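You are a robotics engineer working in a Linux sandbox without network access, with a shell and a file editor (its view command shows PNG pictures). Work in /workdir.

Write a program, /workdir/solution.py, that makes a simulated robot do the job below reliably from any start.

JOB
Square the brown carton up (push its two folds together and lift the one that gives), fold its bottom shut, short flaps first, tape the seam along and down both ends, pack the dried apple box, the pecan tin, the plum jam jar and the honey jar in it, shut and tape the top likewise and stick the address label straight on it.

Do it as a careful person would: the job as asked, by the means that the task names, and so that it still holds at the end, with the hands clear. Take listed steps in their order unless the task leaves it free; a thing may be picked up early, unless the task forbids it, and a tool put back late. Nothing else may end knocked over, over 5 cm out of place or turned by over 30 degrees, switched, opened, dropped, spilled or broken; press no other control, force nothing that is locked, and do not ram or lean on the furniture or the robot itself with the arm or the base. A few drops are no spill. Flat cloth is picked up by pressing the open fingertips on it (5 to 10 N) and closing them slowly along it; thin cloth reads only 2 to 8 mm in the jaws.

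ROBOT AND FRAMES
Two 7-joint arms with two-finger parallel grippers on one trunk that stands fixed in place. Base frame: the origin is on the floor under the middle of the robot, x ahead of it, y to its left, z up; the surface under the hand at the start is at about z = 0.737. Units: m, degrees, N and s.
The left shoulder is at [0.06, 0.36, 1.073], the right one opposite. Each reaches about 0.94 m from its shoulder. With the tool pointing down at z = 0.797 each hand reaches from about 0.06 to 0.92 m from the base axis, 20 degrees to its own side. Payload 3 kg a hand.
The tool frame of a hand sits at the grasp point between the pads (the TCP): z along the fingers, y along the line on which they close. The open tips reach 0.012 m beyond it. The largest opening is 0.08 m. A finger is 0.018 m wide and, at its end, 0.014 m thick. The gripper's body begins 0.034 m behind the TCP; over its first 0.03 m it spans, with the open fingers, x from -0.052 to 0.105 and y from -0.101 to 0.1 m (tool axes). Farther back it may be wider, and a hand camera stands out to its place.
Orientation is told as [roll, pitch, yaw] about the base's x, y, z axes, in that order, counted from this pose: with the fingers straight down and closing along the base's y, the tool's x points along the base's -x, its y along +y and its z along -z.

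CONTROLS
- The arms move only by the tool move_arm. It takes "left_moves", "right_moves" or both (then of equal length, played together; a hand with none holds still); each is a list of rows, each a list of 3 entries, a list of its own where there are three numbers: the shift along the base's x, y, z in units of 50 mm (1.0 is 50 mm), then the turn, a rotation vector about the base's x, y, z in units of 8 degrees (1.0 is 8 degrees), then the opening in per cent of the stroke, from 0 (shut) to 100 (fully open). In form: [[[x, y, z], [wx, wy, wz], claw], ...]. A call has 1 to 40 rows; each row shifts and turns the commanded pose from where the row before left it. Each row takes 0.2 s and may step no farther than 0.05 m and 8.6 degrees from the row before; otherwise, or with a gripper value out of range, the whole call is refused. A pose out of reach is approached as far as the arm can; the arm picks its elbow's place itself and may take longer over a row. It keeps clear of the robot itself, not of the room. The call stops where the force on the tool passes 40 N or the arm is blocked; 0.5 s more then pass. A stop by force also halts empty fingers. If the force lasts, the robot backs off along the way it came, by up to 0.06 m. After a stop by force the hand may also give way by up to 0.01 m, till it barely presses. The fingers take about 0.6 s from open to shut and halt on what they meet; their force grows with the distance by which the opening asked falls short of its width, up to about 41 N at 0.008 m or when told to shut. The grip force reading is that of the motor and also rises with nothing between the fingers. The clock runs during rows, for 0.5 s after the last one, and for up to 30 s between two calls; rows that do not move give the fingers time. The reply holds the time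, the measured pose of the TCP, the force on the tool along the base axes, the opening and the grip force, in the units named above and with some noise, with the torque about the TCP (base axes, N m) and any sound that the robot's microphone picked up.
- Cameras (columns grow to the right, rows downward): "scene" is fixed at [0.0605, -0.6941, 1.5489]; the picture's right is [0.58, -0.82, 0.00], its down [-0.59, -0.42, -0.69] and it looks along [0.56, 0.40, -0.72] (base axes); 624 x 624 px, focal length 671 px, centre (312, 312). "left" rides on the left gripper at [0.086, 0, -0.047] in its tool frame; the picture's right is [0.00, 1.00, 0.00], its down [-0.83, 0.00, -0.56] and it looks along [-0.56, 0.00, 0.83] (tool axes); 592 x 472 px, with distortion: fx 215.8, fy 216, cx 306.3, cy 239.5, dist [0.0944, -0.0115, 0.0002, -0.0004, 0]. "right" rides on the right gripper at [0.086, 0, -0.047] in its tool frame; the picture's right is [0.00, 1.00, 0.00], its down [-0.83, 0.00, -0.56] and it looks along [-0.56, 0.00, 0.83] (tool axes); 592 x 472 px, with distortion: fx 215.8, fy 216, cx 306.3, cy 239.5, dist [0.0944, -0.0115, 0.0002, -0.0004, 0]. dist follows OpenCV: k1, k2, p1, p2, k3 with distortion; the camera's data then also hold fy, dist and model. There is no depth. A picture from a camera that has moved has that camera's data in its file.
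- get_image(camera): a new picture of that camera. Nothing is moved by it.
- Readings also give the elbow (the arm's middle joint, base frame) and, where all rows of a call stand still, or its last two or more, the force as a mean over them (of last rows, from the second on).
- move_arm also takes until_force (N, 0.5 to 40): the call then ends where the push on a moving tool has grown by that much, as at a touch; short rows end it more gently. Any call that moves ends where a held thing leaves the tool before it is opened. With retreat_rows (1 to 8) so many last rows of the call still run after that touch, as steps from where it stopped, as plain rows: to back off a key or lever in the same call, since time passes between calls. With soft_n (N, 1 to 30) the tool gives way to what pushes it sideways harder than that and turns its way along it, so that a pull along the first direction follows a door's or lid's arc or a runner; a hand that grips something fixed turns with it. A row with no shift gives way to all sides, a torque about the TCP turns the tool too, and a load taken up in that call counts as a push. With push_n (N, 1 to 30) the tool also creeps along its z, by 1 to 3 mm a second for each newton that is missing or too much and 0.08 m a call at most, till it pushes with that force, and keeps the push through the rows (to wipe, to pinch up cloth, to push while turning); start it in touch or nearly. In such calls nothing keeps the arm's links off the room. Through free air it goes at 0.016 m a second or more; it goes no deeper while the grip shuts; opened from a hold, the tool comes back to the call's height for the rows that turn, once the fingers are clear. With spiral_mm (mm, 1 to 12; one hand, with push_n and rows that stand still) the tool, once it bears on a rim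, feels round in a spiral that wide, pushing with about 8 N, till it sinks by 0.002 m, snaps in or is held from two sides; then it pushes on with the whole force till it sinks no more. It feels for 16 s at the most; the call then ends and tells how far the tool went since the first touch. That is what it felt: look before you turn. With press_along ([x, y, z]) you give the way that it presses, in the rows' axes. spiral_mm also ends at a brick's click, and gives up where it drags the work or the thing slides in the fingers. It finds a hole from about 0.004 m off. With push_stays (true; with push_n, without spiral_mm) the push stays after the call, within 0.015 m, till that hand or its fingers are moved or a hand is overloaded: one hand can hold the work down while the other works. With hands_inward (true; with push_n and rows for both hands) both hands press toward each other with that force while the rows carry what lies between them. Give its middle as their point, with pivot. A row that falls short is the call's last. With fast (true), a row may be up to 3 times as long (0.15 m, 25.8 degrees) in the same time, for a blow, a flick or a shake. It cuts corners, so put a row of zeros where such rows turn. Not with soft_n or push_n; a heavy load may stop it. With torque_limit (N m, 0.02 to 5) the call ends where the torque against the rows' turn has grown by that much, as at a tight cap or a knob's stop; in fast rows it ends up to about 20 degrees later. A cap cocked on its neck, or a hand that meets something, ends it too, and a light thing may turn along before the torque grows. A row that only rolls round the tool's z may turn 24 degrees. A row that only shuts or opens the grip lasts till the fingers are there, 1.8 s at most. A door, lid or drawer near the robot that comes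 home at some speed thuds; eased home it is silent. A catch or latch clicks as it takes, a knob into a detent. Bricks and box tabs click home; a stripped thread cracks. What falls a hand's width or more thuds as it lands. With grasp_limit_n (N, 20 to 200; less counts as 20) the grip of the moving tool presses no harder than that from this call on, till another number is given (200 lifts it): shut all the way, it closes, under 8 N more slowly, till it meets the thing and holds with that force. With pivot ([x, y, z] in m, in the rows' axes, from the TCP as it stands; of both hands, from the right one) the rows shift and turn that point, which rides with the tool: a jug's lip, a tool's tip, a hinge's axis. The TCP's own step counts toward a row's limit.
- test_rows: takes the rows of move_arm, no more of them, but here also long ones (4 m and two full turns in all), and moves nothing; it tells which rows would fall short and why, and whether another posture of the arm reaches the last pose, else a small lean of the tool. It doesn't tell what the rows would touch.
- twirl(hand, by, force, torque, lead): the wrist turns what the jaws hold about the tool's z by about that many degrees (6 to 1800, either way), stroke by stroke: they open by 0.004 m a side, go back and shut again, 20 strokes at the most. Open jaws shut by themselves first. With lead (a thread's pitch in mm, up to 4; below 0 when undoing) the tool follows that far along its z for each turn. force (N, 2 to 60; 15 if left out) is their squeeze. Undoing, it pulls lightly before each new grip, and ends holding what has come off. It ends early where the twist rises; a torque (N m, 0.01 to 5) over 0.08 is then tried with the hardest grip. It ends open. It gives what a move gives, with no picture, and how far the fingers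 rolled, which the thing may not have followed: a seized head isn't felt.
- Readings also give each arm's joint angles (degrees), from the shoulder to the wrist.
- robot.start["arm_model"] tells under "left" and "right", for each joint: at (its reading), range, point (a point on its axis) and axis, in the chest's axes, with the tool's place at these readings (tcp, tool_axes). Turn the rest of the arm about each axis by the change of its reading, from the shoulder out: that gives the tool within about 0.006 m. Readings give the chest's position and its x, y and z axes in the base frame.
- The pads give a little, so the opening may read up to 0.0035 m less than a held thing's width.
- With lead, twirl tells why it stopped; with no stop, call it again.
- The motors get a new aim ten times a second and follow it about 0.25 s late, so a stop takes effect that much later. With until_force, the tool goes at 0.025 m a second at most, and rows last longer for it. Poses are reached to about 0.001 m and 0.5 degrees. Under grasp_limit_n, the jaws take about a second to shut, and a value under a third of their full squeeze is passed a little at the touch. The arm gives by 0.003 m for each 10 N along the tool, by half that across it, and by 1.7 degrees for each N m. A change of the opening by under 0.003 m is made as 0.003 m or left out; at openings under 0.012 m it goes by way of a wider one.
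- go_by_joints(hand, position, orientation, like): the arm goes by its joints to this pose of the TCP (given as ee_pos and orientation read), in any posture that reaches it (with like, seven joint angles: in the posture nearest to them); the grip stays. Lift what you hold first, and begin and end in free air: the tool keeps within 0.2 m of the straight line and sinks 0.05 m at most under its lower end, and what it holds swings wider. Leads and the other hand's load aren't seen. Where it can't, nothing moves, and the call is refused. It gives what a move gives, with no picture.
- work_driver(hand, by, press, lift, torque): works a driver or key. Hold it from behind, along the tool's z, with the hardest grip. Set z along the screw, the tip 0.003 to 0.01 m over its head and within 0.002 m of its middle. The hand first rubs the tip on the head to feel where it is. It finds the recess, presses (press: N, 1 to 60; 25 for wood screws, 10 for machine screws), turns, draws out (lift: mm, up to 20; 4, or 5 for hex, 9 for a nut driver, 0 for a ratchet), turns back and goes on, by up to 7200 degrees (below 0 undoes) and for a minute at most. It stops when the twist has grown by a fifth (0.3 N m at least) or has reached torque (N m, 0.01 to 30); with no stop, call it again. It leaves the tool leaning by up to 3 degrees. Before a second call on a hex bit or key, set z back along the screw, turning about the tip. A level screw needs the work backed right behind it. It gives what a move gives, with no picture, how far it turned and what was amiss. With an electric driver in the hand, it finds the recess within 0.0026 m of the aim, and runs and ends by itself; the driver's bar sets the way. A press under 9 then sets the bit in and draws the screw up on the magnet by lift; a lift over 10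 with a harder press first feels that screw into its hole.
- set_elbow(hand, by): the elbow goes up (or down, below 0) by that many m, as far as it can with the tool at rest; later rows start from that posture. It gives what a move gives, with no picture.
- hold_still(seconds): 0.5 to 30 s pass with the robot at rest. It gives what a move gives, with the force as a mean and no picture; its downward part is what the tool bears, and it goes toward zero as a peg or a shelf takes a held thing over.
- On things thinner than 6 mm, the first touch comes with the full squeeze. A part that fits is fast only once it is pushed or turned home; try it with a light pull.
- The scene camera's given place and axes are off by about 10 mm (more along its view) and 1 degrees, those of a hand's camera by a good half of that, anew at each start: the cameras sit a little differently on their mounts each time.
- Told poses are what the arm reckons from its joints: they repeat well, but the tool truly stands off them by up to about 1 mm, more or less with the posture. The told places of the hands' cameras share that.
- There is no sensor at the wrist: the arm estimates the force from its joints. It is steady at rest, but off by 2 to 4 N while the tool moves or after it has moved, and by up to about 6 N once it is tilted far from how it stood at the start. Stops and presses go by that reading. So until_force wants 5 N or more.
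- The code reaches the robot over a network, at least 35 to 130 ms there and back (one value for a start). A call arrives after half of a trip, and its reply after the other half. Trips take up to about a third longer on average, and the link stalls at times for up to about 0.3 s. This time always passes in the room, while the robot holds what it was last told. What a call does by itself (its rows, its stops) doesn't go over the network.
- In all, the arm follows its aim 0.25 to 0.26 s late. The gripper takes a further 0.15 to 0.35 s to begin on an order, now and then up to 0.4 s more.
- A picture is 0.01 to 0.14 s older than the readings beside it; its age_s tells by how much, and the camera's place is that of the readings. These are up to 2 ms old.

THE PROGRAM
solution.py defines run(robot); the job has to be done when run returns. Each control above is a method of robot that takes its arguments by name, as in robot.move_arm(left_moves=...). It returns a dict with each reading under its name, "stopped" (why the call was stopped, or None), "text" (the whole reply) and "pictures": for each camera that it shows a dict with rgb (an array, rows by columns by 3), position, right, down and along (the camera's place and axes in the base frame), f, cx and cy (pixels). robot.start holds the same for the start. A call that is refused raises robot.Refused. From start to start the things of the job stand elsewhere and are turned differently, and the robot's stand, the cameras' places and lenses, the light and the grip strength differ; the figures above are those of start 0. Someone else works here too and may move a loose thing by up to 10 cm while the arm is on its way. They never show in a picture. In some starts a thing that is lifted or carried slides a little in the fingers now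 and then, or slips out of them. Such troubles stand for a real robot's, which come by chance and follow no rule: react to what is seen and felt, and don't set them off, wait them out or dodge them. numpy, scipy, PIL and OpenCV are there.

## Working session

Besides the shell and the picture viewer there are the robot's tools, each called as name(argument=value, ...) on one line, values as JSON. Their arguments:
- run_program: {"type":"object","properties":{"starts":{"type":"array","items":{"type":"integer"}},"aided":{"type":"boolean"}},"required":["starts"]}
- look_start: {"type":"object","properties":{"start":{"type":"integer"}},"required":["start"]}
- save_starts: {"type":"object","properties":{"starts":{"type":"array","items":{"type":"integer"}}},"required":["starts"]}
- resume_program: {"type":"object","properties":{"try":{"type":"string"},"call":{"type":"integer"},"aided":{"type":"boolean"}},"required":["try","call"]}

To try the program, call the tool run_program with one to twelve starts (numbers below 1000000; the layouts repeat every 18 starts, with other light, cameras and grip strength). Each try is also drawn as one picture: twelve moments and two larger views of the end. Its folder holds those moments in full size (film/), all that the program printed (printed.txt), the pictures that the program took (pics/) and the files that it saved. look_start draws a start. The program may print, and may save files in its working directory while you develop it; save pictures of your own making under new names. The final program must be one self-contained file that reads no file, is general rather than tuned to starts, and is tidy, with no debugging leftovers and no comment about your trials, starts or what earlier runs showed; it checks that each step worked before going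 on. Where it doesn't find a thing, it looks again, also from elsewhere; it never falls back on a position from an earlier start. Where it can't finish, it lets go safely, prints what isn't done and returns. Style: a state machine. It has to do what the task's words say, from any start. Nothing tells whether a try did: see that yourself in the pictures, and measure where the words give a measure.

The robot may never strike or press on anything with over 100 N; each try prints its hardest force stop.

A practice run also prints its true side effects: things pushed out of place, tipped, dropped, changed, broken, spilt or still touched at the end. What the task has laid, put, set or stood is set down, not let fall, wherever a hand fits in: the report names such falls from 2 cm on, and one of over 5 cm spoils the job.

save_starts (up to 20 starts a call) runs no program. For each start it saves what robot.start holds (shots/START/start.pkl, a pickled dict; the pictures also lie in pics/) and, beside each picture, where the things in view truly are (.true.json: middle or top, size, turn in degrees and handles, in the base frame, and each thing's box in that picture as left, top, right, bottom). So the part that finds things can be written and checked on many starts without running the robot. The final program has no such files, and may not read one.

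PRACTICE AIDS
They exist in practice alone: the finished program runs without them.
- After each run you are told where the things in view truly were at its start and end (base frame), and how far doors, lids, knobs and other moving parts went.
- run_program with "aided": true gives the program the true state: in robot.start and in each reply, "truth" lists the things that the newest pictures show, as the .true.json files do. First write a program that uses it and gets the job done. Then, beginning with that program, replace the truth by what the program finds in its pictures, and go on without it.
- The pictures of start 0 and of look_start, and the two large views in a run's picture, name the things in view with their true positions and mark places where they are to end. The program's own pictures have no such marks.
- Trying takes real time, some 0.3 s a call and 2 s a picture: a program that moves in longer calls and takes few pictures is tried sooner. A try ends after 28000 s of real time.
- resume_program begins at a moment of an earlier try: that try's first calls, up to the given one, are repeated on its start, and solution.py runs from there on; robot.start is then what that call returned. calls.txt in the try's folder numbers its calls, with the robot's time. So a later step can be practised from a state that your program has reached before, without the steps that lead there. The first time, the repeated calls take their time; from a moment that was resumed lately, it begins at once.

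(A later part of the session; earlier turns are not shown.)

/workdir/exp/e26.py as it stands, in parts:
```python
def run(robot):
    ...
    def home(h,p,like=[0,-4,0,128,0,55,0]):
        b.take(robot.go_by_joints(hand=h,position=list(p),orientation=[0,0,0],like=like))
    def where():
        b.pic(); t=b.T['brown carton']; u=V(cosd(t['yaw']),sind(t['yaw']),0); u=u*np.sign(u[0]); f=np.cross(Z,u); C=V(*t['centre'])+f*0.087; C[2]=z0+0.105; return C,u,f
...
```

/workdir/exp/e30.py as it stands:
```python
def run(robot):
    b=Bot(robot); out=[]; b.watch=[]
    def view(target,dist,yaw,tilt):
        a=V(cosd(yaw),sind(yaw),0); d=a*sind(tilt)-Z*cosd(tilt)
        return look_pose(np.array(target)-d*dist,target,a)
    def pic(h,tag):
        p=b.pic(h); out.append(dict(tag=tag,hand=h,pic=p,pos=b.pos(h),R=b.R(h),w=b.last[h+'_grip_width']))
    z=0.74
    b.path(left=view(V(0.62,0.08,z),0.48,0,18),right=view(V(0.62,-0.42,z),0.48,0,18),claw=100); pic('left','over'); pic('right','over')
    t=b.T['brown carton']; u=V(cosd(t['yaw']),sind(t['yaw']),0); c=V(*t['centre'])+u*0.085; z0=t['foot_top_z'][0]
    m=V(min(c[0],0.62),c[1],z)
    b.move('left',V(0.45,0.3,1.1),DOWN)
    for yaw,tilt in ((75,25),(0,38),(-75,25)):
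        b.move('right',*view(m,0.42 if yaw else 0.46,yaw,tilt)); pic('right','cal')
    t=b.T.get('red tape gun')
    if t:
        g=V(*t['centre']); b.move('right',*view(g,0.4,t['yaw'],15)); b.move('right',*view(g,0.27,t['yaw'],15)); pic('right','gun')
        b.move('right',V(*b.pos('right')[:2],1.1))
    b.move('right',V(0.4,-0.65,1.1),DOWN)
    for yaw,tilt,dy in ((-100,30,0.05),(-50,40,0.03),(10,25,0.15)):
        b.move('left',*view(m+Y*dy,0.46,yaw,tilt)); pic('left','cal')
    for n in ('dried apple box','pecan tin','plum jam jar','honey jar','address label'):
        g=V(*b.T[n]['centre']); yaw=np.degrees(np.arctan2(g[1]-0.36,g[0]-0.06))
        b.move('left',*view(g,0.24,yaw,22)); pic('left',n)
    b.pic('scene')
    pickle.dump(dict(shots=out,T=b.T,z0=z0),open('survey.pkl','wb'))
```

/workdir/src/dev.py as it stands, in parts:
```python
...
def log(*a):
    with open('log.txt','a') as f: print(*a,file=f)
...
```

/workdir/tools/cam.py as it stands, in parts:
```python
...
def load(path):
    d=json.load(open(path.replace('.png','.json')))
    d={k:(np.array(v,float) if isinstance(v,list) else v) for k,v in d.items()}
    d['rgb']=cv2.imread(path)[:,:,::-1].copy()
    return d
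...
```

View /workdir/view/m.png

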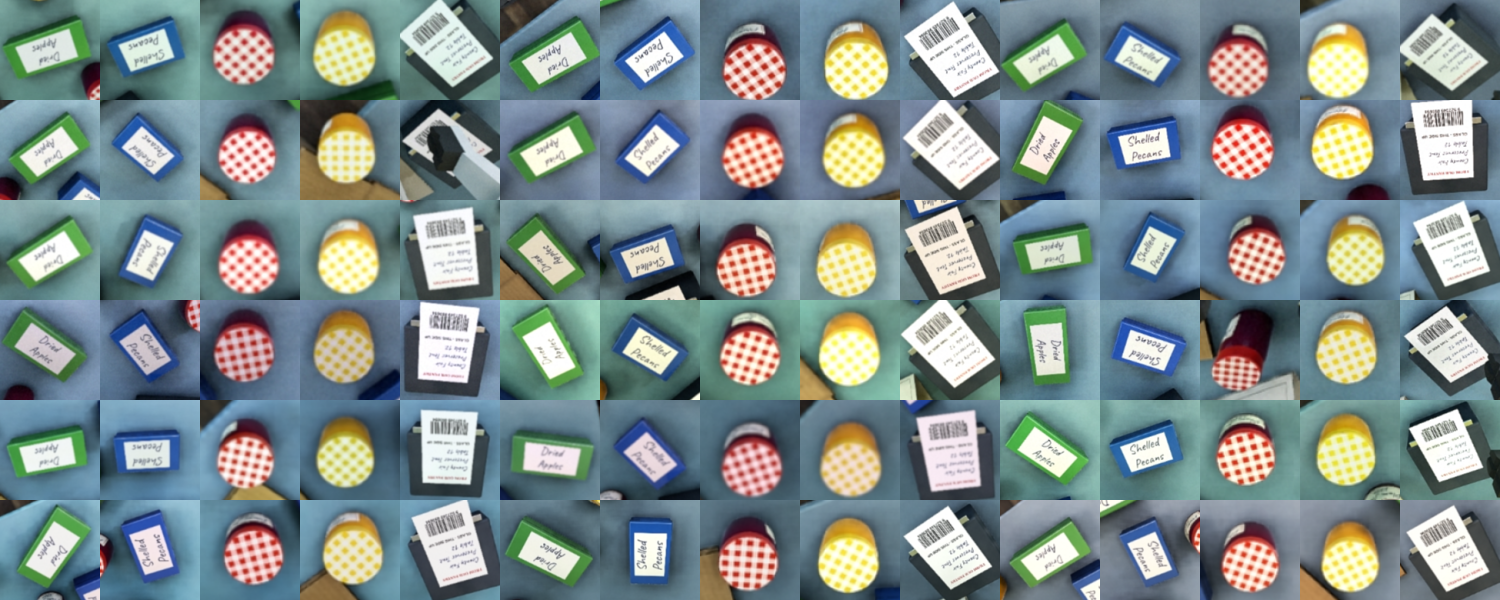

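```bash
cd /workdir; cat > src/a_base.py <<'E'
"""Erect, pack, tape and label a brown carton with two arms.

The job is a state machine (class Job). Things are found with the two hand cameras
by fitting simple solid models to their outlines; the cameras' mounts are first
calibrated on the flat carton. Units: metres, degrees, newtons.
"""
import itertools

import cv2
import numpy as np
from scipy.optimize import least_squares
from scipy.spatial.transform import Rotation

# --------------------------------------------------------------------------- geometry

X, Y, Z = np.eye(3)
DOWN = np.diag([-1.0, 1.0, -1.0])
HANDS = ("left", "right")
SIDE = {"left": 1, "right": -1}


def vec(*values):
    return np.array(values, float)


def unit(v):
    return np.asarray(v, float) / np.linalg.norm(v)


def norm(v):
    return float(np.linalg.norm(v))


def cos(degrees):
    return np.cos(np.radians(degrees))


def sin(degrees):
    return np.sin(np.radians(degrees))


def heading(yaw):
    return vec(cos(yaw), sin(yaw), 0)


def bearing(v):
    return float(np.degrees(np.arctan2(v[1], v[0])))


def wrap(degrees, period=360):
    return (degrees + period / 2) % period - period / 2


def rot(axis, degrees):
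    x, y, z = unit(axis)
    k = np.array([[0, -z, y], [z, 0, -x], [-y, x, 0]])
    return np.eye(3) + sin(degrees) * k + (1 - cos(degrees)) * k @ k


def rotvec(matrix):
    return Rotation.from_matrix(matrix).as_rotvec(degrees=True)


def matrix(rotation_vector):
    return cv2.Rodrigues(np.radians(rotation_vector))[0]


def tool(z, x):
    """Tool axes with the fingers along z and the camera's side as near x as it can be."""
    z = unit(z)
    x = unit(x - z * (z @ x))
    return np.array([x, np.cross(z, x), z]).T


def leaning(toward, degrees):
    """The direction that leans from straight down toward a level direction."""
    return toward * sin(degrees) - Z * cos(degrees)


class Trouble(Exception):
    """A step could not be done."""


E
cat > src/b_shapes.py <<'E'
# --------------------------------------------------------------------------- solid models
# A solid is a list of convex parts, each an array of two rings of corners.

LENGTH, WIDTH, BOARD, FLAP = 0.24, 0.17, 0.004, 0.0865
LONG_WALL, SHORT_WALL = 0.101, 0.093
LONG_SLOT, SHORT_SLOT = 0.001, 0.004


def slab(corner, a, b, c):
    ring = np.array([corner, corner + a, corner + a + b, corner + b])
    return np.array([ring, ring + c])


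def block(length, width, height, x=0.0, y=0.0, z=0.0):
    return slab(vec(x - length / 2, y - width / 2, z), X * length, Y * width, Z * height)


def drum(radius, height, x=0.0, y=0.0, z=0.0):
    turn = np.arange(0, 360, 18)
    ring = np.stack([x + radius * cos(turn), y + radius * sin(turn), z + 0 * turn], 1)
    return np.array([ring, ring + Z * height])


def resting(solid, axes=np.eye(3)):
    """The solid turned by axes and shifted so that it rests on z = 0."""
    solid = [part @ axes.T for part in solid]
    lowest = min(part[..., 2].min() for part in solid)
    return [part - Z * lowest for part in solid]


def placed(solid, pose, height):
    """The solid at pose = (x, y, yaw) on a level at that height."""
    axes = rot(Z, pose[2])
    return [part @ axes.T + vec(pose[0], pose[1], height) for part in solid]


def carton(shear=90, lower=(0, 0, 0, 0), upper=(0, 0, 0, 0)):
    """The carton with its seam along x. Flap angles go right, far, left, near; 90 is shut."""
    long_side, short_side = X * LENGTH, heading(shear) * WIDTH
    corner = -(long_side + short_side) / 2
    solid = []
    for i, side in enumerate((long_side, short_side, -long_side, -short_side)):
        height, slot = (SHORT_WALL, SHORT_SLOT) if i % 2 else (LONG_WALL, LONG_SLOT)
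        along = unit(side)
        out = vec(along[1], -along[0], 0)
        solid.append(slab(corner - Z * height / 2, side, Z * height, out * BOARD))
        for end, angle in ((-Z, lower[i]), (Z, upper[i])):
            face = out * cos(angle) + end * sin(angle)
            hinge = corner + along * slot + end * height / 2 + (out - face) * BOARD / 2
            reach = (end * cos(angle) - out * sin(angle)) * FLAP
            solid.append(slab(hinge, side - 2 * slot * along, reach, face * BOARD))
        corner = corner + side
    return solid


def lying_carton(shear):
    return resting(carton(shear), rot(X, 90))


E
cat > src/c_vision.py <<'E'
# --------------------------------------------------------------------------- pictures

CAMERA_AT = vec(0.086, 0, -0.047)
CAMERA_AXES = np.array([[0, 1, 0], [-0.828, 0, -0.561], [-0.561, 0, 0.828]]).T
TABLE_HUE, CARD_HUE = vec(-0.25, 0.07), vec(0.19, -0.51)


def hues(rgb):
    """Log red/green and log blue/green: the colour without its brightness."""
    level = np.log(rgb + 4.0)
    return level[..., ::2] - level[..., 1:2]


class Camera:
    """What is learnt about one hand camera: its mount's error and its colour cast."""

    def __init__(self):
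        self.mount = np.zeros(6)
        self.gain = np.ones(3, np.float32)
        self.table_hue = None

    def balance(self, rgb, valid):
        """Take the colour cast from a picture that is mostly table and card."""
        hue = hues(cv2.blur(rgb, (5, 5)))[valid & (rgb.mean(2) > 70)]
        found = []
        for usual in (TABLE_HUE, CARD_HUE):
            near = hue[np.linalg.norm(hue - usual, axis=1) < 0.28]
            if len(near) < 500:
                raise Trouble("the table and the carton are not in view")
            count, a, b = np.histogram2d(*near.T, bins=28)
            i, j = np.unravel_index(cv2.GaussianBlur(count, (0, 0), 1).argmax(), count.shape)
            found.append(np.median(near[np.linalg.norm(near - (a[i], b[j]), axis=1) < 0.08], 0))
        cast = (found[0] - TABLE_HUE + found[1] - CARD_HUE) / 2
        self.gain = np.exp(-np.float32([cast[0], 0, cast[1]]))
        self.table_hue = found[0] - cast


class View:
    """One undistorted picture of a hand camera, sorted into colours."""

    def __init__(self, camera, picture, hand_pose, opening):
        self.camera = camera
        self.told_place = np.array(picture["position"], float)
        told = np.array([picture[k] for k in ("right", "down", "along")], float).T
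        self.told_axes = Rotation.from_matrix(told).as_matrix()
        self.focal = vec(picture["f"], picture.get("fy", picture["f"]))
        self.centre = vec(picture["cx"], picture["cy"])
        lens = np.array([[self.focal[0], 0, self.centre[0]], [0, self.focal[1], self.centre[1]], [0, 0, 1]])
        raw = np.asarray(picture["rgb"], np.float32)
        self.size = raw.shape[1::-1]
        maps = cv2.initUndistortRectifyMap(lens, vec(*picture.get("dist", [0] * 5)), None, lens, self.size, cv2.CV_32F)
        rgb = np.clip(cv2.remap(raw, *maps, cv2.INTER_CUBIC), 0, 255)
        framed = cv2.erode(cv2.remap(np.ones(raw.shape[:2], np.uint8), *maps, cv2.INTER_NEAREST), np.ones((5, 5)))
        self.valid = (framed > 0) & ~self.cover(self.fingers(hand_pose, opening))
        if camera.table_hue is None:
            camera.balance(rgb, self.valid)
        self.rgb = rgb * camera.gain
        self.colours = self.sort_colours()

    @staticmethod
    def fingers(hand_pose, opening):
        place, axes = hand_pose
        parts = []
        for s in (1, -1):
            rings = [[(x, s * (opening / 2 + y), z) for x in (-0.016, 0.016) for y in (-0.006, thick)]
                     for z, thick in ((0.019, 0.021), (-0.05, 0.04))]
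            parts.append(np.array(rings) @ axes.T + place)
        return parts

    def sort_colours(self):
        smooth = cv2.GaussianBlur(self.rgb, (0, 0), 0.8)
        a, b = np.moveaxis(hues(smooth), 2, 0)
        light = smooth.mean(2)
        off_table = np.hypot(a - self.camera.table_hue[0], b - self.camera.table_hue[1])
        plain = self.valid & ((off_table < 0.06) | (np.hypot(a - CARD_HUE[0], b - CARD_HUE[1]) < 0.1))
        level = np.percentile(light[plain], 70) if plain.sum() > 2000 else 135.0
        white = (np.hypot(a, b) < 0.2) & (light > min(1.2 * level, 205))
        colours = {
            "table": (off_table < 0.17) & (light > 0.3 * level) & (light < 1.45 * level) & ~white,
            "card": (a > 0.03) & (a < 0.42) & (b < -0.27) & (b > -0.95) & (light > 0.15 * level),
            "orange": (a > 0.22) & (a < 0.85) & (b < -0.8),
            "yellow": (a > -0.12) & (a < 0.32) & (b < -0.7) & (smooth[..., 0] > 1.15 * level),
            "red": (a > 0.6) & (b > -0.45) & (smooth[..., 0] > 0.6 * level),
            "green": (a < -0.3) & (b < -0.45) & (light > 0.2 * level),
            "blue": (a < -0.4) & (b > 0.33) & (smooth[..., 2] > 0.5 * level),
            "white": white,
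            "dark": light < 0.45 * level,
        }
        return {name: mask & self.valid for name, mask in colours.items()}

    def mask(self, names):
        """Pixels of any of the named colours; 'not' before them gives all others."""
        words = names.split()
        hit = np.any([self.colours[w] for w in words if w != "not"], axis=0)
        return self.valid & ~hit if words[0] == "not" else hit

    def pose(self):
        mount = self.camera.mount
        return self.told_place + self.told_axes @ mount[:3], self.told_axes @ matrix(mount[3:])

    def project(self, points):
        place, axes = self.pose()
        local = (points - place) @ axes
        return local[..., :2] / np.maximum(local[..., 2:], 0.01) * self.focal + self.centre

    def ground(self, pixels, height):
        """Where the rays through these pixels meet the level at that height."""
        place, axes = self.pose()
        flat = (np.asarray(pixels, float) - self.centre) / self.focal
        rays = np.concatenate([flat, np.ones_like(flat[..., :1])], -1) @ axes.T
        return place + rays * (height - place[2]) / np.minimum(rays[..., 2:], -0.05)

    def cover(self, solid):
        """The pixels that the solid would cover."""
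        image = np.zeros(self.size[::-1], np.uint8)
        for part in solid:
            corners = np.round(16 * self.project(part.reshape(-1, 3))).astype(np.int32)
            cv2.fillConvexPoly(image, cv2.convexHull(corners), 1, shift=4)
        return image > 0

    def lookup(self, image, pixels):
        """The image's values at these pixels, zero outside it."""
        x, y = np.moveaxis(np.rint(pixels).astype(np.int32), -1, 0)
        inside = (x >= 0) & (y >= 0) & (x < self.size[0]) & (y < self.size[1])
        return image[y * inside, x * inside] * inside


# --------------------------------------------------------------------------- model fitting

def corners_of(solid):
    return np.concatenate([part.reshape(-1, 3) for part in solid])


def outline(view, solid, spacing=5.0):
    """Points of the solid's outline: (corner, corner, share) each, their pixels and outward normals."""
    first, second, start = [], [], 0
    for part in solid:
        k = part.shape[1]
        ring = np.arange(k) + start
        first += [ring, ring + k, ring]
        second += [np.roll(ring, -1), np.roll(ring, -1) + k, ring + k]
        start += 2 * k
    first, second = np.concatenate(first), np.concatenate(second)
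    corners = corners_of(solid)
    flat = view.project(corners)
    run = flat[second] - flat[first]
    length = np.linalg.norm(run, axis=1)
    count = np.clip(np.round(length / spacing), 0, 60).astype(int)
    edge = np.repeat(np.arange(len(count)), count)
    share = ((np.arange(len(edge)) - np.repeat(np.cumsum(count) - count, count) + 0.5) / count[edge])[:, None]
    pixels = view.project(corners[first[edge]] * (1 - share) + corners[second[edge]] * share)
    normals = run[edge, ::-1] * (1, -1) / length[edge, None]
    free = np.ones((2, len(edge)), bool)
    probes = np.array([pixels + 0.05 * normals, pixels - 0.05 * normals])
    for part in solid:
        hull = cv2.convexHull(view.project(part.reshape(-1, 3)).astype(np.float32))[:, 0].astype(float)
        inward = (np.roll(hull, -1, 0) - hull)[:, ::-1] * (-1, 1)
        free &= ~(probes @ inward.T > (hull * inward).sum(1)).all(2)
    normals *= np.where(free[0], 1, -1)[:, None]
    cover = view.cover(solid)
    keep = (free[0] ^ free[1]) & view.lookup(view.valid & ~cover, pixels + 4 * normals)
    keep &= view.lookup(view.valid & cover, pixels - 4 * normals)
    return (first[edge][keep], second[edge][keep], share[keep]), pixels[keep], normals[keep]


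def find_edges(view, pixels, normals, inner, outer, reach):
    """How far along each normal the inner colours give way to the outer ones (nan: nowhere)."""
    if not len(pixels):
        return np.zeros(0)
    steps = np.arange(-reach - 5, reach + 6)
    lines = pixels[:, None] + steps[None, :, None] * normals[:, None]
    is_in, is_out = (view.lookup(view.mask(names), lines).astype(float) for names in (inner, outer))
    at = np.arange(5, len(steps) - 5)
    score = sum(is_in[:, at - k] for k in range(1, 5)) * sum(is_out[:, at + k] for k in range(1, 5)) / 16
    best = (score - 0.2 * (steps[at] / reach) ** 2).argmax(1)
    rows = np.arange(len(pixels))
    near = lines[rows[:, None], best[:, None] + np.arange(1, 10)].astype(np.float32)
    profile = cv2.remap(view.rgb, near[..., 0], near[..., 1], cv2.INTER_LINEAR)
    inside, outside = profile[:, :2].mean(1), profile[:, -2:].mean(1)
    grey = outside / (np.linalg.norm(outside, axis=1, keepdims=True) + 1e-6)
    change = inside - outside
    change -= 0.85 * grey * (change * grey).sum(1, keepdims=True)
    drop = np.maximum(-np.diff((profile * change[:, None]).sum(2)), 0) ** 2
    fine = (drop * (np.arange(8) - 3.5)).sum(1) / (drop.sum(1) + 1e-6)
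    return np.where(score[rows, best] >= 0.5, steps[at][best] + fine, np.nan)


def fit(views, model, guess, slack, inner, outer="table", reaches=(10, 5, 3)):
    """Adjust the numbers of a model, each within about its slack, to the outlines in the views.

    Returns them and the share of the outline that was found where the model has it.
    """
    guess, slack = np.array(guess, float), np.array(slack, float)
    shift = np.zeros(len(guess))
    for reach in reaches:
        solid = model(guess + shift * slack)
        marks, total = [], 0
        for view in views:
            (i, j, share), pixels, normals = outline(view, solid)
            offset = find_edges(view, pixels, normals, inner, outer, reach)
            ok = np.isfinite(offset)
            total += len(ok)
            marks.append((view, i[ok], j[ok], share[ok], normals[ok], (pixels * normals).sum(1)[ok] + offset[ok]))

        def misses(s):
            corners = corners_of(model(guess + s * slack))
            return np.concatenate([(v.project(corners[i] * (1 - t) + corners[j] * t) * n).sum(1) - seen
                                   for v, i, j, t, n, seen in marks])

        here = misses(shift)
        slope = np.array([(misses(shift + 0.01 * e) - here) / 0.01 for e in np.eye(len(shift))]).T
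        for scale in np.geomspace(reach / 2, max(0.6, reach / 6), 6):
            weighted = slope.T / (1 + (here / scale) ** 2)
            shift -= np.linalg.solve(weighted @ slope + 2 * np.eye(len(shift)), weighted @ here + 2 * shift)
            here = misses(shift)
    fit.debug = here  #DEV
    return guess + shift * slack, (np.abs(here) < 1.5).sum() / max(total, 20)


def scores(views, probes, poses, height):
    """How well each pose (x, y, yaw) puts the probes (points, colours, weight) on their colours."""
    total = np.zeros(len(poses))
    c, s = cos(poses[:, 2:]), sin(poses[:, 2:])
    for points, names, weight in probes:
        x, y, z = np.asarray(points, float).reshape(-1, 3).T
        world = np.stack([poses[:, :1] + c * x - s * y, poses[:, 1:2] + s * x + c * y, height + z + 0 * c], -1)
        hits = seen = 0
        for view in views:
            code = view.lookup(view.valid + view.mask(names).astype(np.uint8), view.project(world))
            hits, seen = hits + (code > 1).sum(1), seen + (code > 0).sum(1)
        total += weight * hits / np.maximum(seen, 0.7 * len(x))
    return total


def grid(*axes):
    return np.stack(np.meshgrid(*axes, indexing="ij"), -1).reshape(-1, len(axes)).astype(float)


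def span(middle, half, step):
    return middle + np.arange(-round(half / step), round(half / step) + 1) * step


def search(views, probes, poses, height):
    score = scores(views, probes, poses, height)
    return poses[score.argmax()], score.max()


def frame(length, width, z, count=5):
    """Points round a rectangle."""
    along, across = np.linspace(-1, 1, count) * 0.8, (-1, 1)
    return np.vstack([grid(along, across, [0]), grid(across, along, [0])]) * (length / 2, width / 2, 0) + Z * z


def blobs(view, names, height, least):
    """The places, on that level, of patches of these colours that are at least so large (square metres)."""
    mask = cv2.morphologyEx(view.mask(names).astype(np.uint8), cv2.MORPH_CLOSE, np.ones((5, 5)))
    found = []
    for contour in cv2.findContours(mask, cv2.RETR_EXTERNAL, cv2.CHAIN_APPROX_SIMPLE)[0]:
        m = cv2.moments(cv2.convexHull(view.ground(contour[:, 0], height)[:, :2].astype(np.float32)))
        if m["m00"] > least:
            found.append(vec(m["m10"], m["m01"]) / m["m00"])
    return found


E
cat > tools/lib.py <<'E'
import pickle,glob,time,os
for _f in sorted(glob.glob('/workdir/src/[a-y]_*.py')): exec(compile(open(_f).read(),_f,'exec'))
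np.set_printoptions(precision=2,suppress=True,linewidth=200)
def survey(i):
    d=pickle.load(open(f'/workdir/data/s{i}.pkl','rb')); cams={h:Camera() for h in HANDS}
    for s in d['shots']: s['view']=View(cams[s['hand']],s['pic'],(s['pos'],s['R']),s['w'])
    d['cams']=cams; return d
PAL=dict(table=(90,150,170),card=(170,130,70),orange=(255,120,0),yellow=(255,255,0),red=(255,0,0),green=(0,200,0),blue=(0,0,255),white=(255,255,255))
def classes(v):
    im=np.full(v.rgb.shape,110,np.uint8); im[v.colours['dark']]=40; im[~v.valid]=0
    for k,c in PAL.items():
        if k in v.colours: im[v.colours[k]]=c
    return im
def overlay(v,solids,im=None,col=(255,0,255)):
    im=np.clip(v.rgb,0,255).astype(np.uint8) if im is None else im
    for s in solids:
        for p in outline(v,s,3.0)[1]: im[int(round(p[1])),int(round(p[0]))]=col
    return im
def sheet(ims,cols,scale=1,path='/workdir/view/m.png'):
    ims=[cv2.resize(i,None,fx=scale,fy=scale,interpolation=cv2.INTER_AREA if scale<1 else cv2.INTER_NEAREST) for i in ims]
    ims+=[np.zeros_like(ims[0])]*(-len(ims)%cols)
    cv2.imwrite(path,np.vstack([np.hstack(ims[k:k+cols]) for k in range(0,len(ims),cols)])[:,:,::-1])
E
cat > /tmp/t1.py <<'E'
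exec(open('/workdir/tools/lib.py').read())
ims=[];out={}
for i in range(18):
    d=survey(i); t0=time.time(); cams=d['cams']
    over=[s['view'] for s in d['shots'] if s['tag']=='over']; views=[s['view'] for s in d['shots'] if s['tag'] in('over','cal')]
    probes=[(np.vstack([frame(.37,.235,.01,3),frame(.2,.1,.01,2)]),'card',1),(frame(.45,.315,0,3),'not card',1)]
    p,sc=search(over,probes,grid(span(.62,.26,.02),span(-.25,.4,.02),span(-90,48,6)),.74)
    p2,q=fit(over,lambda x:placed(lying_carton(2),x,x[3]),[*p,.74],[.02,.02,5,.01],'card',reaches=(14,8))
    flat=lying_carton(2)
    def model(x):
        cams['left'].mount,cams['right'].mount=x[4:10],x[10:]
        return placed(flat,x,x[3])
    x,q=fit(views,model,[*p2,*np.zeros(12)],[.02,.02,5,.01]+([.004]*3+[.6]*3)*2,'card',reaches=(12,6,3,3)); model(x)
    t=d['T']['brown carton']; c=(np.array(t['centre'])+np.array(d['T']['brown carton back wall']['centre']))/2
    print(i,'sc %.2f q %.2f rms %.2f mean %.2f'%(sc,q,np.sqrt(np.median(fit.debug**2)),np.median(fit.debug)),'err',(x[:2]-c[:2])*1000,'%.1f z %.1f'%(x[2]-t['yaw'],(x[3]-d['z0'])*1000),x[4:7]*1000,x[7:10],'%.1fs'%(time.time()-t0))
    out[i]=x
    if i in (3,9,17): ims+=[classes(v) for v in over]
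pickle.dump(out,open('/workdir/data/cal.pkl','wb'))
sheet(ims,3,0.85)
E
python3 /tmp/t1.py
```

```text
0 sc 2.00 q 0.93 rms 0.32 mean 0.06 err [-1.28 -1.28] -0.4 z 3.0 [1.76 0.69 3.58] [-0.74  0.13  0.2 ] 0.2s
1 sc 2.00 q 0.80 rms 0.23 mean -0.00 err [-0.33  1.12] -0.5 z -2.1 [ 2.97 -0.27 -7.47] [-0.22  0.08  0.2 ] 0.2s
2 sc 1.90 q 0.97 rms 0.27 mean 0.06 err [-0.54 -0.24] -0.2 z 1.7 [-0.84 -5.86 -0.58] [-0.39  0.3  -0.4 ] 0.2s
3 sc 1.88 q 0.94 rms 0.33 mean 0.05 err [ 0.1  -0.33] 0.3 z 2.0 [ 2.26  0.92 -2.62] [-0.99  0.41  0.44] 0.2s
4 sc 2.00 q 0.95 rms 0.32 mean 0.07 err [0.63 0.65] -0.2 z 2.2 [  2.18  -3.22 -13.73] [-0.53  0.24 -0.09] 0.2s
5 sc 1.95 q 0.96 rms 0.24 mean 0.02 err [0.39 1.08] -0.3 z 0.7 [-3.43  3.67 -1.94] [ 0.18  0.33 -0.4 ] 0.2s
6 sc 1.88 q 0.75 rms 0.29 mean 0.07 err [-1.17 -0.53] 0.3 z 1.1 [-3.63 -4.24 14.37] [0.38 0.11 0.26] 0.2s
7 sc 2.00 q 0.91 rms 0.28 mean 0.02 err [ 2.69 -0.89] -0.0 z 0.2 [-1.5   2.51  4.72] [-0.23 -0.18  0.22] 0.2s
8 sc 1.98 q 0.96 rms 0.24 mean 0.01 err [-0.78  1.06] 0.3 z 0.2 [ 3.73 -6.16 -3.5 ] [ 0.14  0.14 -0.19] 0.2s
9 sc 2.00 q 0.94 rms 0.24 mean 0.03 err [-0.62  0.61] -0.2 z 0.3 [-0.76 -0.79 -0.61] [-1.01  0.26  0.79] 0.2s
10 sc 1.79 q 0.90 rms 0.28 mean 0.00 err [-0.23 -0.32] 0.3 z 1.5 [-1.8  -4.32 -2.82] [ 0.26  0.12 -0.15] 0.2s
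11 sc 1.94 q 0.88 rms 0.26 mean 0.07 err [0.55 0.63] -0.8 z 1.1 [ 1.87 -4.32  0.74] [-0.54  0.01  0.05] 0.2s
12 sc 1.97 q 0.93 rms 0.25 mean 0.02 err [0.6  0.23] -0.2 z -1.0 [ 7.33 -6.66  0.53] [ 0.18  0.48 -0.27] 0.2s
13 sc 1.97 q 0.84 rms 0.26 mean -0.00 err [-0.76  0.47] 0.0 z 3.5 [5.3  4.77 0.98] [-1.18  0.2  -0.04] 0.2s
14 sc 1.94 q 0.77 rms 0.28 mean 0.07 err [-0.84  0.47] 0.0 z 0.8 [ -1.97  -2.8  -10.87] [-0.68 -0.33 -0.08] 0.2s
15 sc 2.00 q 0.93 rms 0.24 mean 0.03 err [1.57 0.45] -0.8 z -1.1 [5.11 1.39 1.14] [-0.53 -0.37 -0.3 ] 0.2s
16 sc 1.97 q 0.85 rms 0.31 mean 0.03 err [1.03 0.89] 0.2 z 5.2 [ 4.14  0.56 -8.49] [-0.59  0.41 -0.42] 0.2s
17 sc 1.93 q 0.95 rms 0.26 mean 0.07 err [ 0.76 -0.53] 0.2 z 1.5 [  1.17  -4.04 -11.63] [-0.   -0.21  0.25] 0.2s
```

View /workdir/view/m.png

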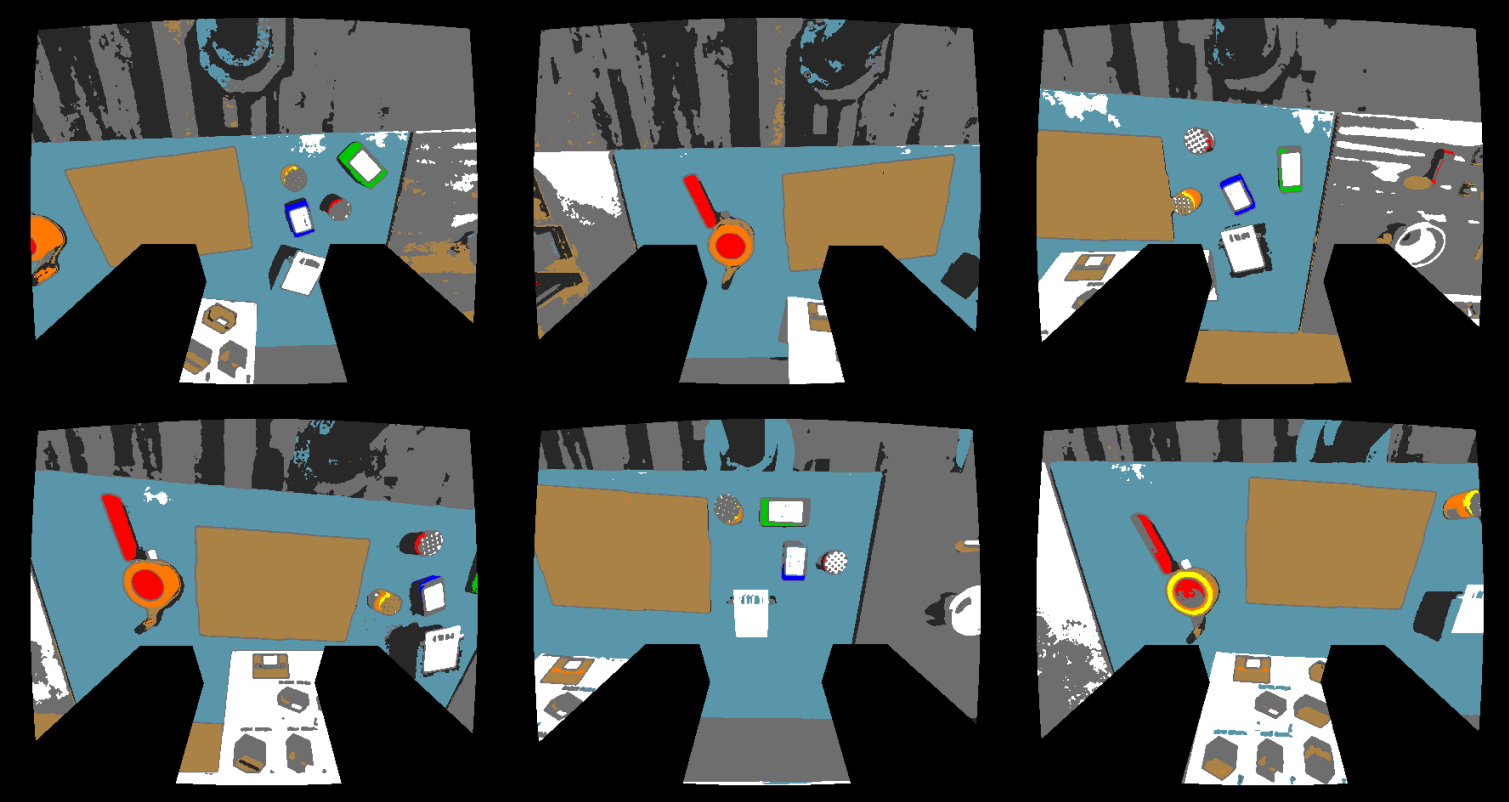

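```bash
cd /workdir; sed -i 's/\[\*p2,\*np.zeros(12)\],\[.02,.02,5,.01\]+(\[.004\]\*3+\[.6\]\*3)\*2/[*p2[:3],d["z0"],*np.zeros(12)],[.02,.02,5,.0001]+([.005,.005,.01]+[.7]*3)*2/' /tmp/t1.py; python3 /tmp/t1.py | cut -c1-100 | awk '{print $1,$5,$7,$11,$12,$13,$14}' | tr '\n' ';'; cat >> tools/lib.py <<'E'
def calibrated(i):
    d=survey(i); x=pickle.load(open('/workdir/data/cal.pkl','rb'))[i]; d['cams']['left'].mount,d['cams']['right'].mount=x[4:10],x[10:]; d['flat']=x[:3]; return d
E
cat > /tmp/t2.py <<'E'
exec(open('/workdir/tools/lib.py').read())
S={}
def ring(r,z,x=0,y=0): return drum(r,0,x,y,z)[0]
for i in range(18):
    d=calibrated(i); T=d['T']; z0=d['z0']
    def add(key,name,pts,side=False,blur=0.8,pose=None):
        if pose is None:
            if name not in T: return
            pose=[*T[name]['centre'][:2],T[name]['yaw']]
        P=placed([np.array(pts)],pose,z0)[0]
        for s in d['shots']:
            if s['tag'] not in (name,'over','gun'): continue
            v=s['view']; Q=P
            if np.linalg.norm(v.told_place[:2]-P.mean(0)[:2])>0.35: continue
            if side:
                e=unit(v.told_place-P.mean(0)); n=(P-P.mean(0)); n/=np.linalg.norm(n,axis=1)[:,None]; Q=P[n@e>0.3]
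            px=v.project(Q); ok=v.lookup(v.valid,px)
            if ok.sum()<3: continue
            sm=cv2.GaussianBlur(v.rgb,(0,0),blur); x,y=np.rint(px[ok]).astype(int).T; c=np.median(sm[y,x],0)
            lv=np.percentile(v.rgb.mean(2)[v.mask('table card')],70)
            h=hues(c); S.setdefault(key,[]).append([*h,np.degrees(np.arctan2(h[1],h[0])),np.hypot(*h),c.mean()/lv,i])
    add('card','',frame(.3,.2,.01),pose=d['flat']); add('table','',frame(.46,.32,0),pose=d['flat'])
    add('green top','dried apple box',grid([-.046,.046],[-.015,0,.015],[.034])); add('green side','dried apple box',grid([-.01,0,.01],[-.026,.026],[.017]),True)
    add('blue top','pecan tin',grid([-.04,.04],[-.015,0,.015],[.03])); add('blue side','pecan tin',grid([-.01,0,.01],[-.027,.027],[.015]),True)
    add('tin label','pecan tin',frame(.055,.034,.03))
    for n in ('plum jam jar','honey jar'):
        add(n[:5]+' lid',n,ring(.012,.057),blur=2.5); add(n[:5]+' rim',n,ring(.0255,.051),True); add(n[:5]+' body',n,ring(.025,.008),True)
    add('label','address label',frame(.068,.1,.075)); add('feeder','address label',grid([-.05,.05],[0,.02,.04],[.075]))
    g='red tape gun'; add('handle',g,grid(np.linspace(-.14,-.05,8),[-.0175],[.045])); add('hub',g,ring(.027,.056,.038,.0075)); add('roll',g,ring(.047,.054,.038,.0075)); add('roll side',g,ring(.055,.03,.038,.0075),True)
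for k,v in S.items():
    v=np.array(v); print('%-11s'%k,len(v),*['%s %s'%(n,np.percentile(v[:,j],[0,50,100]).round(0 if n=='ang' else 2)) for j,n in enumerate(('a','b','ang','sat','L'))])
E
echo; python3 /tmp/t2.py
```

```text
0 0.93 0.33 [-1.3 -1.35] -0.3 z;1 0.81 0.24 [-0.27 1.16] -0.4 z;2 0.97 0.26 [-0.57 -0.28] -0.2 z;3 0.94 0.35 [ 0.06 -0.34] 0.3;4 0.94 0.31 [0.62 0.62] -0.1 z;5 0.96 0.25 [0.36 1.06] -0.3 z;6 0.74 0.31 [-1.21 -0.55] 0.3 z;7 0.91 0.28 [ 2.67 -0.92] -0.0;8 0.96 0.24 [-0.79 1.06] 0.3 z;9 0.94 0.24 [-0.66 0.59] -0.2 z;10 0.90 0.28 [-0.26 -0.34] 0.3 z;11 0.89 0.27 [0.52 0.61] -0.8 z;12 0.93 0.25 [0.62 0.27] -0.2 z;13 0.83 0.25 [-0.83 0.37] 0.0 z;14 0.75 0.28 [-0.87 0.4 ] 0.0;15 0.93 0.23 [1.58 0.46] -0.8 z;16 0.85 0.33 [1.03 0.9 ] 0.2;17 0.95 0.27 [ 0.71 -0.55] 0.2;
card        39 a [0.12 0.18 0.26] b [-0.61 -0.49 -0.42] ang [-78. -69. -63.] sat [0.45 0.53 0.62] L [0.76 0.91 1.05]
table       39 a [-0.32 -0.24 -0.12] b [-0.02  0.06  0.17] ang [-180.  163.  180.] sat [0.15 0.25 0.33] L [0.74 0.91 1.03]
green top   36 a [-0.76 -0.65 -0.12] b [-0.97 -0.78 -0.22] ang [-135. -129. -119.] sat [0.25 1.04 1.17] L [0.53 0.67 1.31]
blue top    36 a [-1.05 -0.62 -0.21] b [0.25 0.56 0.69] ang [123. 138. 150.] sat [0.33 0.83 1.21] L [0.5  0.64 0.99]
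blue side   5 a [-1.44 -1.05 -0.69] b [0.66 0.72 0.91] ang [134. 139. 152.] sat [1.   1.4  1.64] L [0.21 0.31 0.42]
tin label   36 a [-0.13 -0.01  0.09] b [-0.14 -0.03  0.11] ang [-171.  -88.  167.] sat [0.02 0.07 0.14] L [1.32 1.59 1.98]
plum  lid   36 a [-0.01  0.25  0.38] b [-0.17 -0.09  0.03] ang [-96. -15.   8.] sat [0.1  0.27 0.39] L [1.13 1.31 1.69]
plum  rim   31 a [0.54 1.09 1.72] b [-0.16  0.06  0.35] ang [-13.   3.  18.] sat [0.54 1.11 1.75] L [0.13 0.52 0.9 ]
plum  body  28 a [-0.15  0.24  0.75] b [-0.06  0.27  0.68] ang [-164.   42.  177.] sat [0.01 0.36 1.01] L [0.07 0.31 1.27]
honey lid   39 a [-0.12  0.02  0.1 ] b [-0.47 -0.33 -0.03] ang [-153.  -86.  -67.] sat [0.06 0.34 0.47] L [1.28 1.47 1.92]
honey rim   27 a [0.05 0.19 0.37] b [-2.3  -1.09 -0.74] ang [-86. -81. -74.] sat [0.74 1.1  2.31] L [0.57 0.95 1.22]
honey body  26 a [-0.23  0.23  0.37] b [-1.43 -0.66  0.02] ang [-151.  -73.  174.] sat [0.02 0.71 1.47] L [0.37 0.75 1.36]
label       32 a [-0.12 -0.    0.05] b [-0.16 -0.04  0.1 ] ang [-164.  -87.  165.] sat [0.02 0.07 0.17] L [1.4  1.63 1.96]
feeder      30 a [-0.19 -0.13 -0.05] b [-0.07  0.02  0.11] ang [-180.  149.  175.] sat [0.1  0.14 0.2 ] L [0.3  0.41 0.5 ]
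handle      34 a [0.51 0.92 1.29] b [-0.73 -0.12  0.09] ang [-30.  -7.   4.] sat [0.57 0.92 1.49] L [0.6  0.77 0.93]
hub         33 a [0.91 1.29 1.62] b [-1.03 -0.35  0.09] ang [-40. -15.   3.] sat [1.01 1.35 1.7 ] L [0.44 0.61 0.7 ]
roll        33 a [0.25 0.42 0.54] b [-1.72 -1.19 -0.79] ang [-76. -69. -62.] sat [0.87 1.25 1.77] L [0.58 0.79 0.91]
roll side   33 a [0.13 0.27 0.55] b [-1.39 -0.56 -0.27] ang [-73. -63. -51.] sat [0.3  0.62 1.46] L [0.41 0.51 0.72]
green side  3 a [-0.9  -0.83 -0.6 ] b [-0.67 -0.52 -0.42] ang [-150. -145. -141.] sat [0.73 1.05 1.06] L [0.36 0.37 0.51]
```

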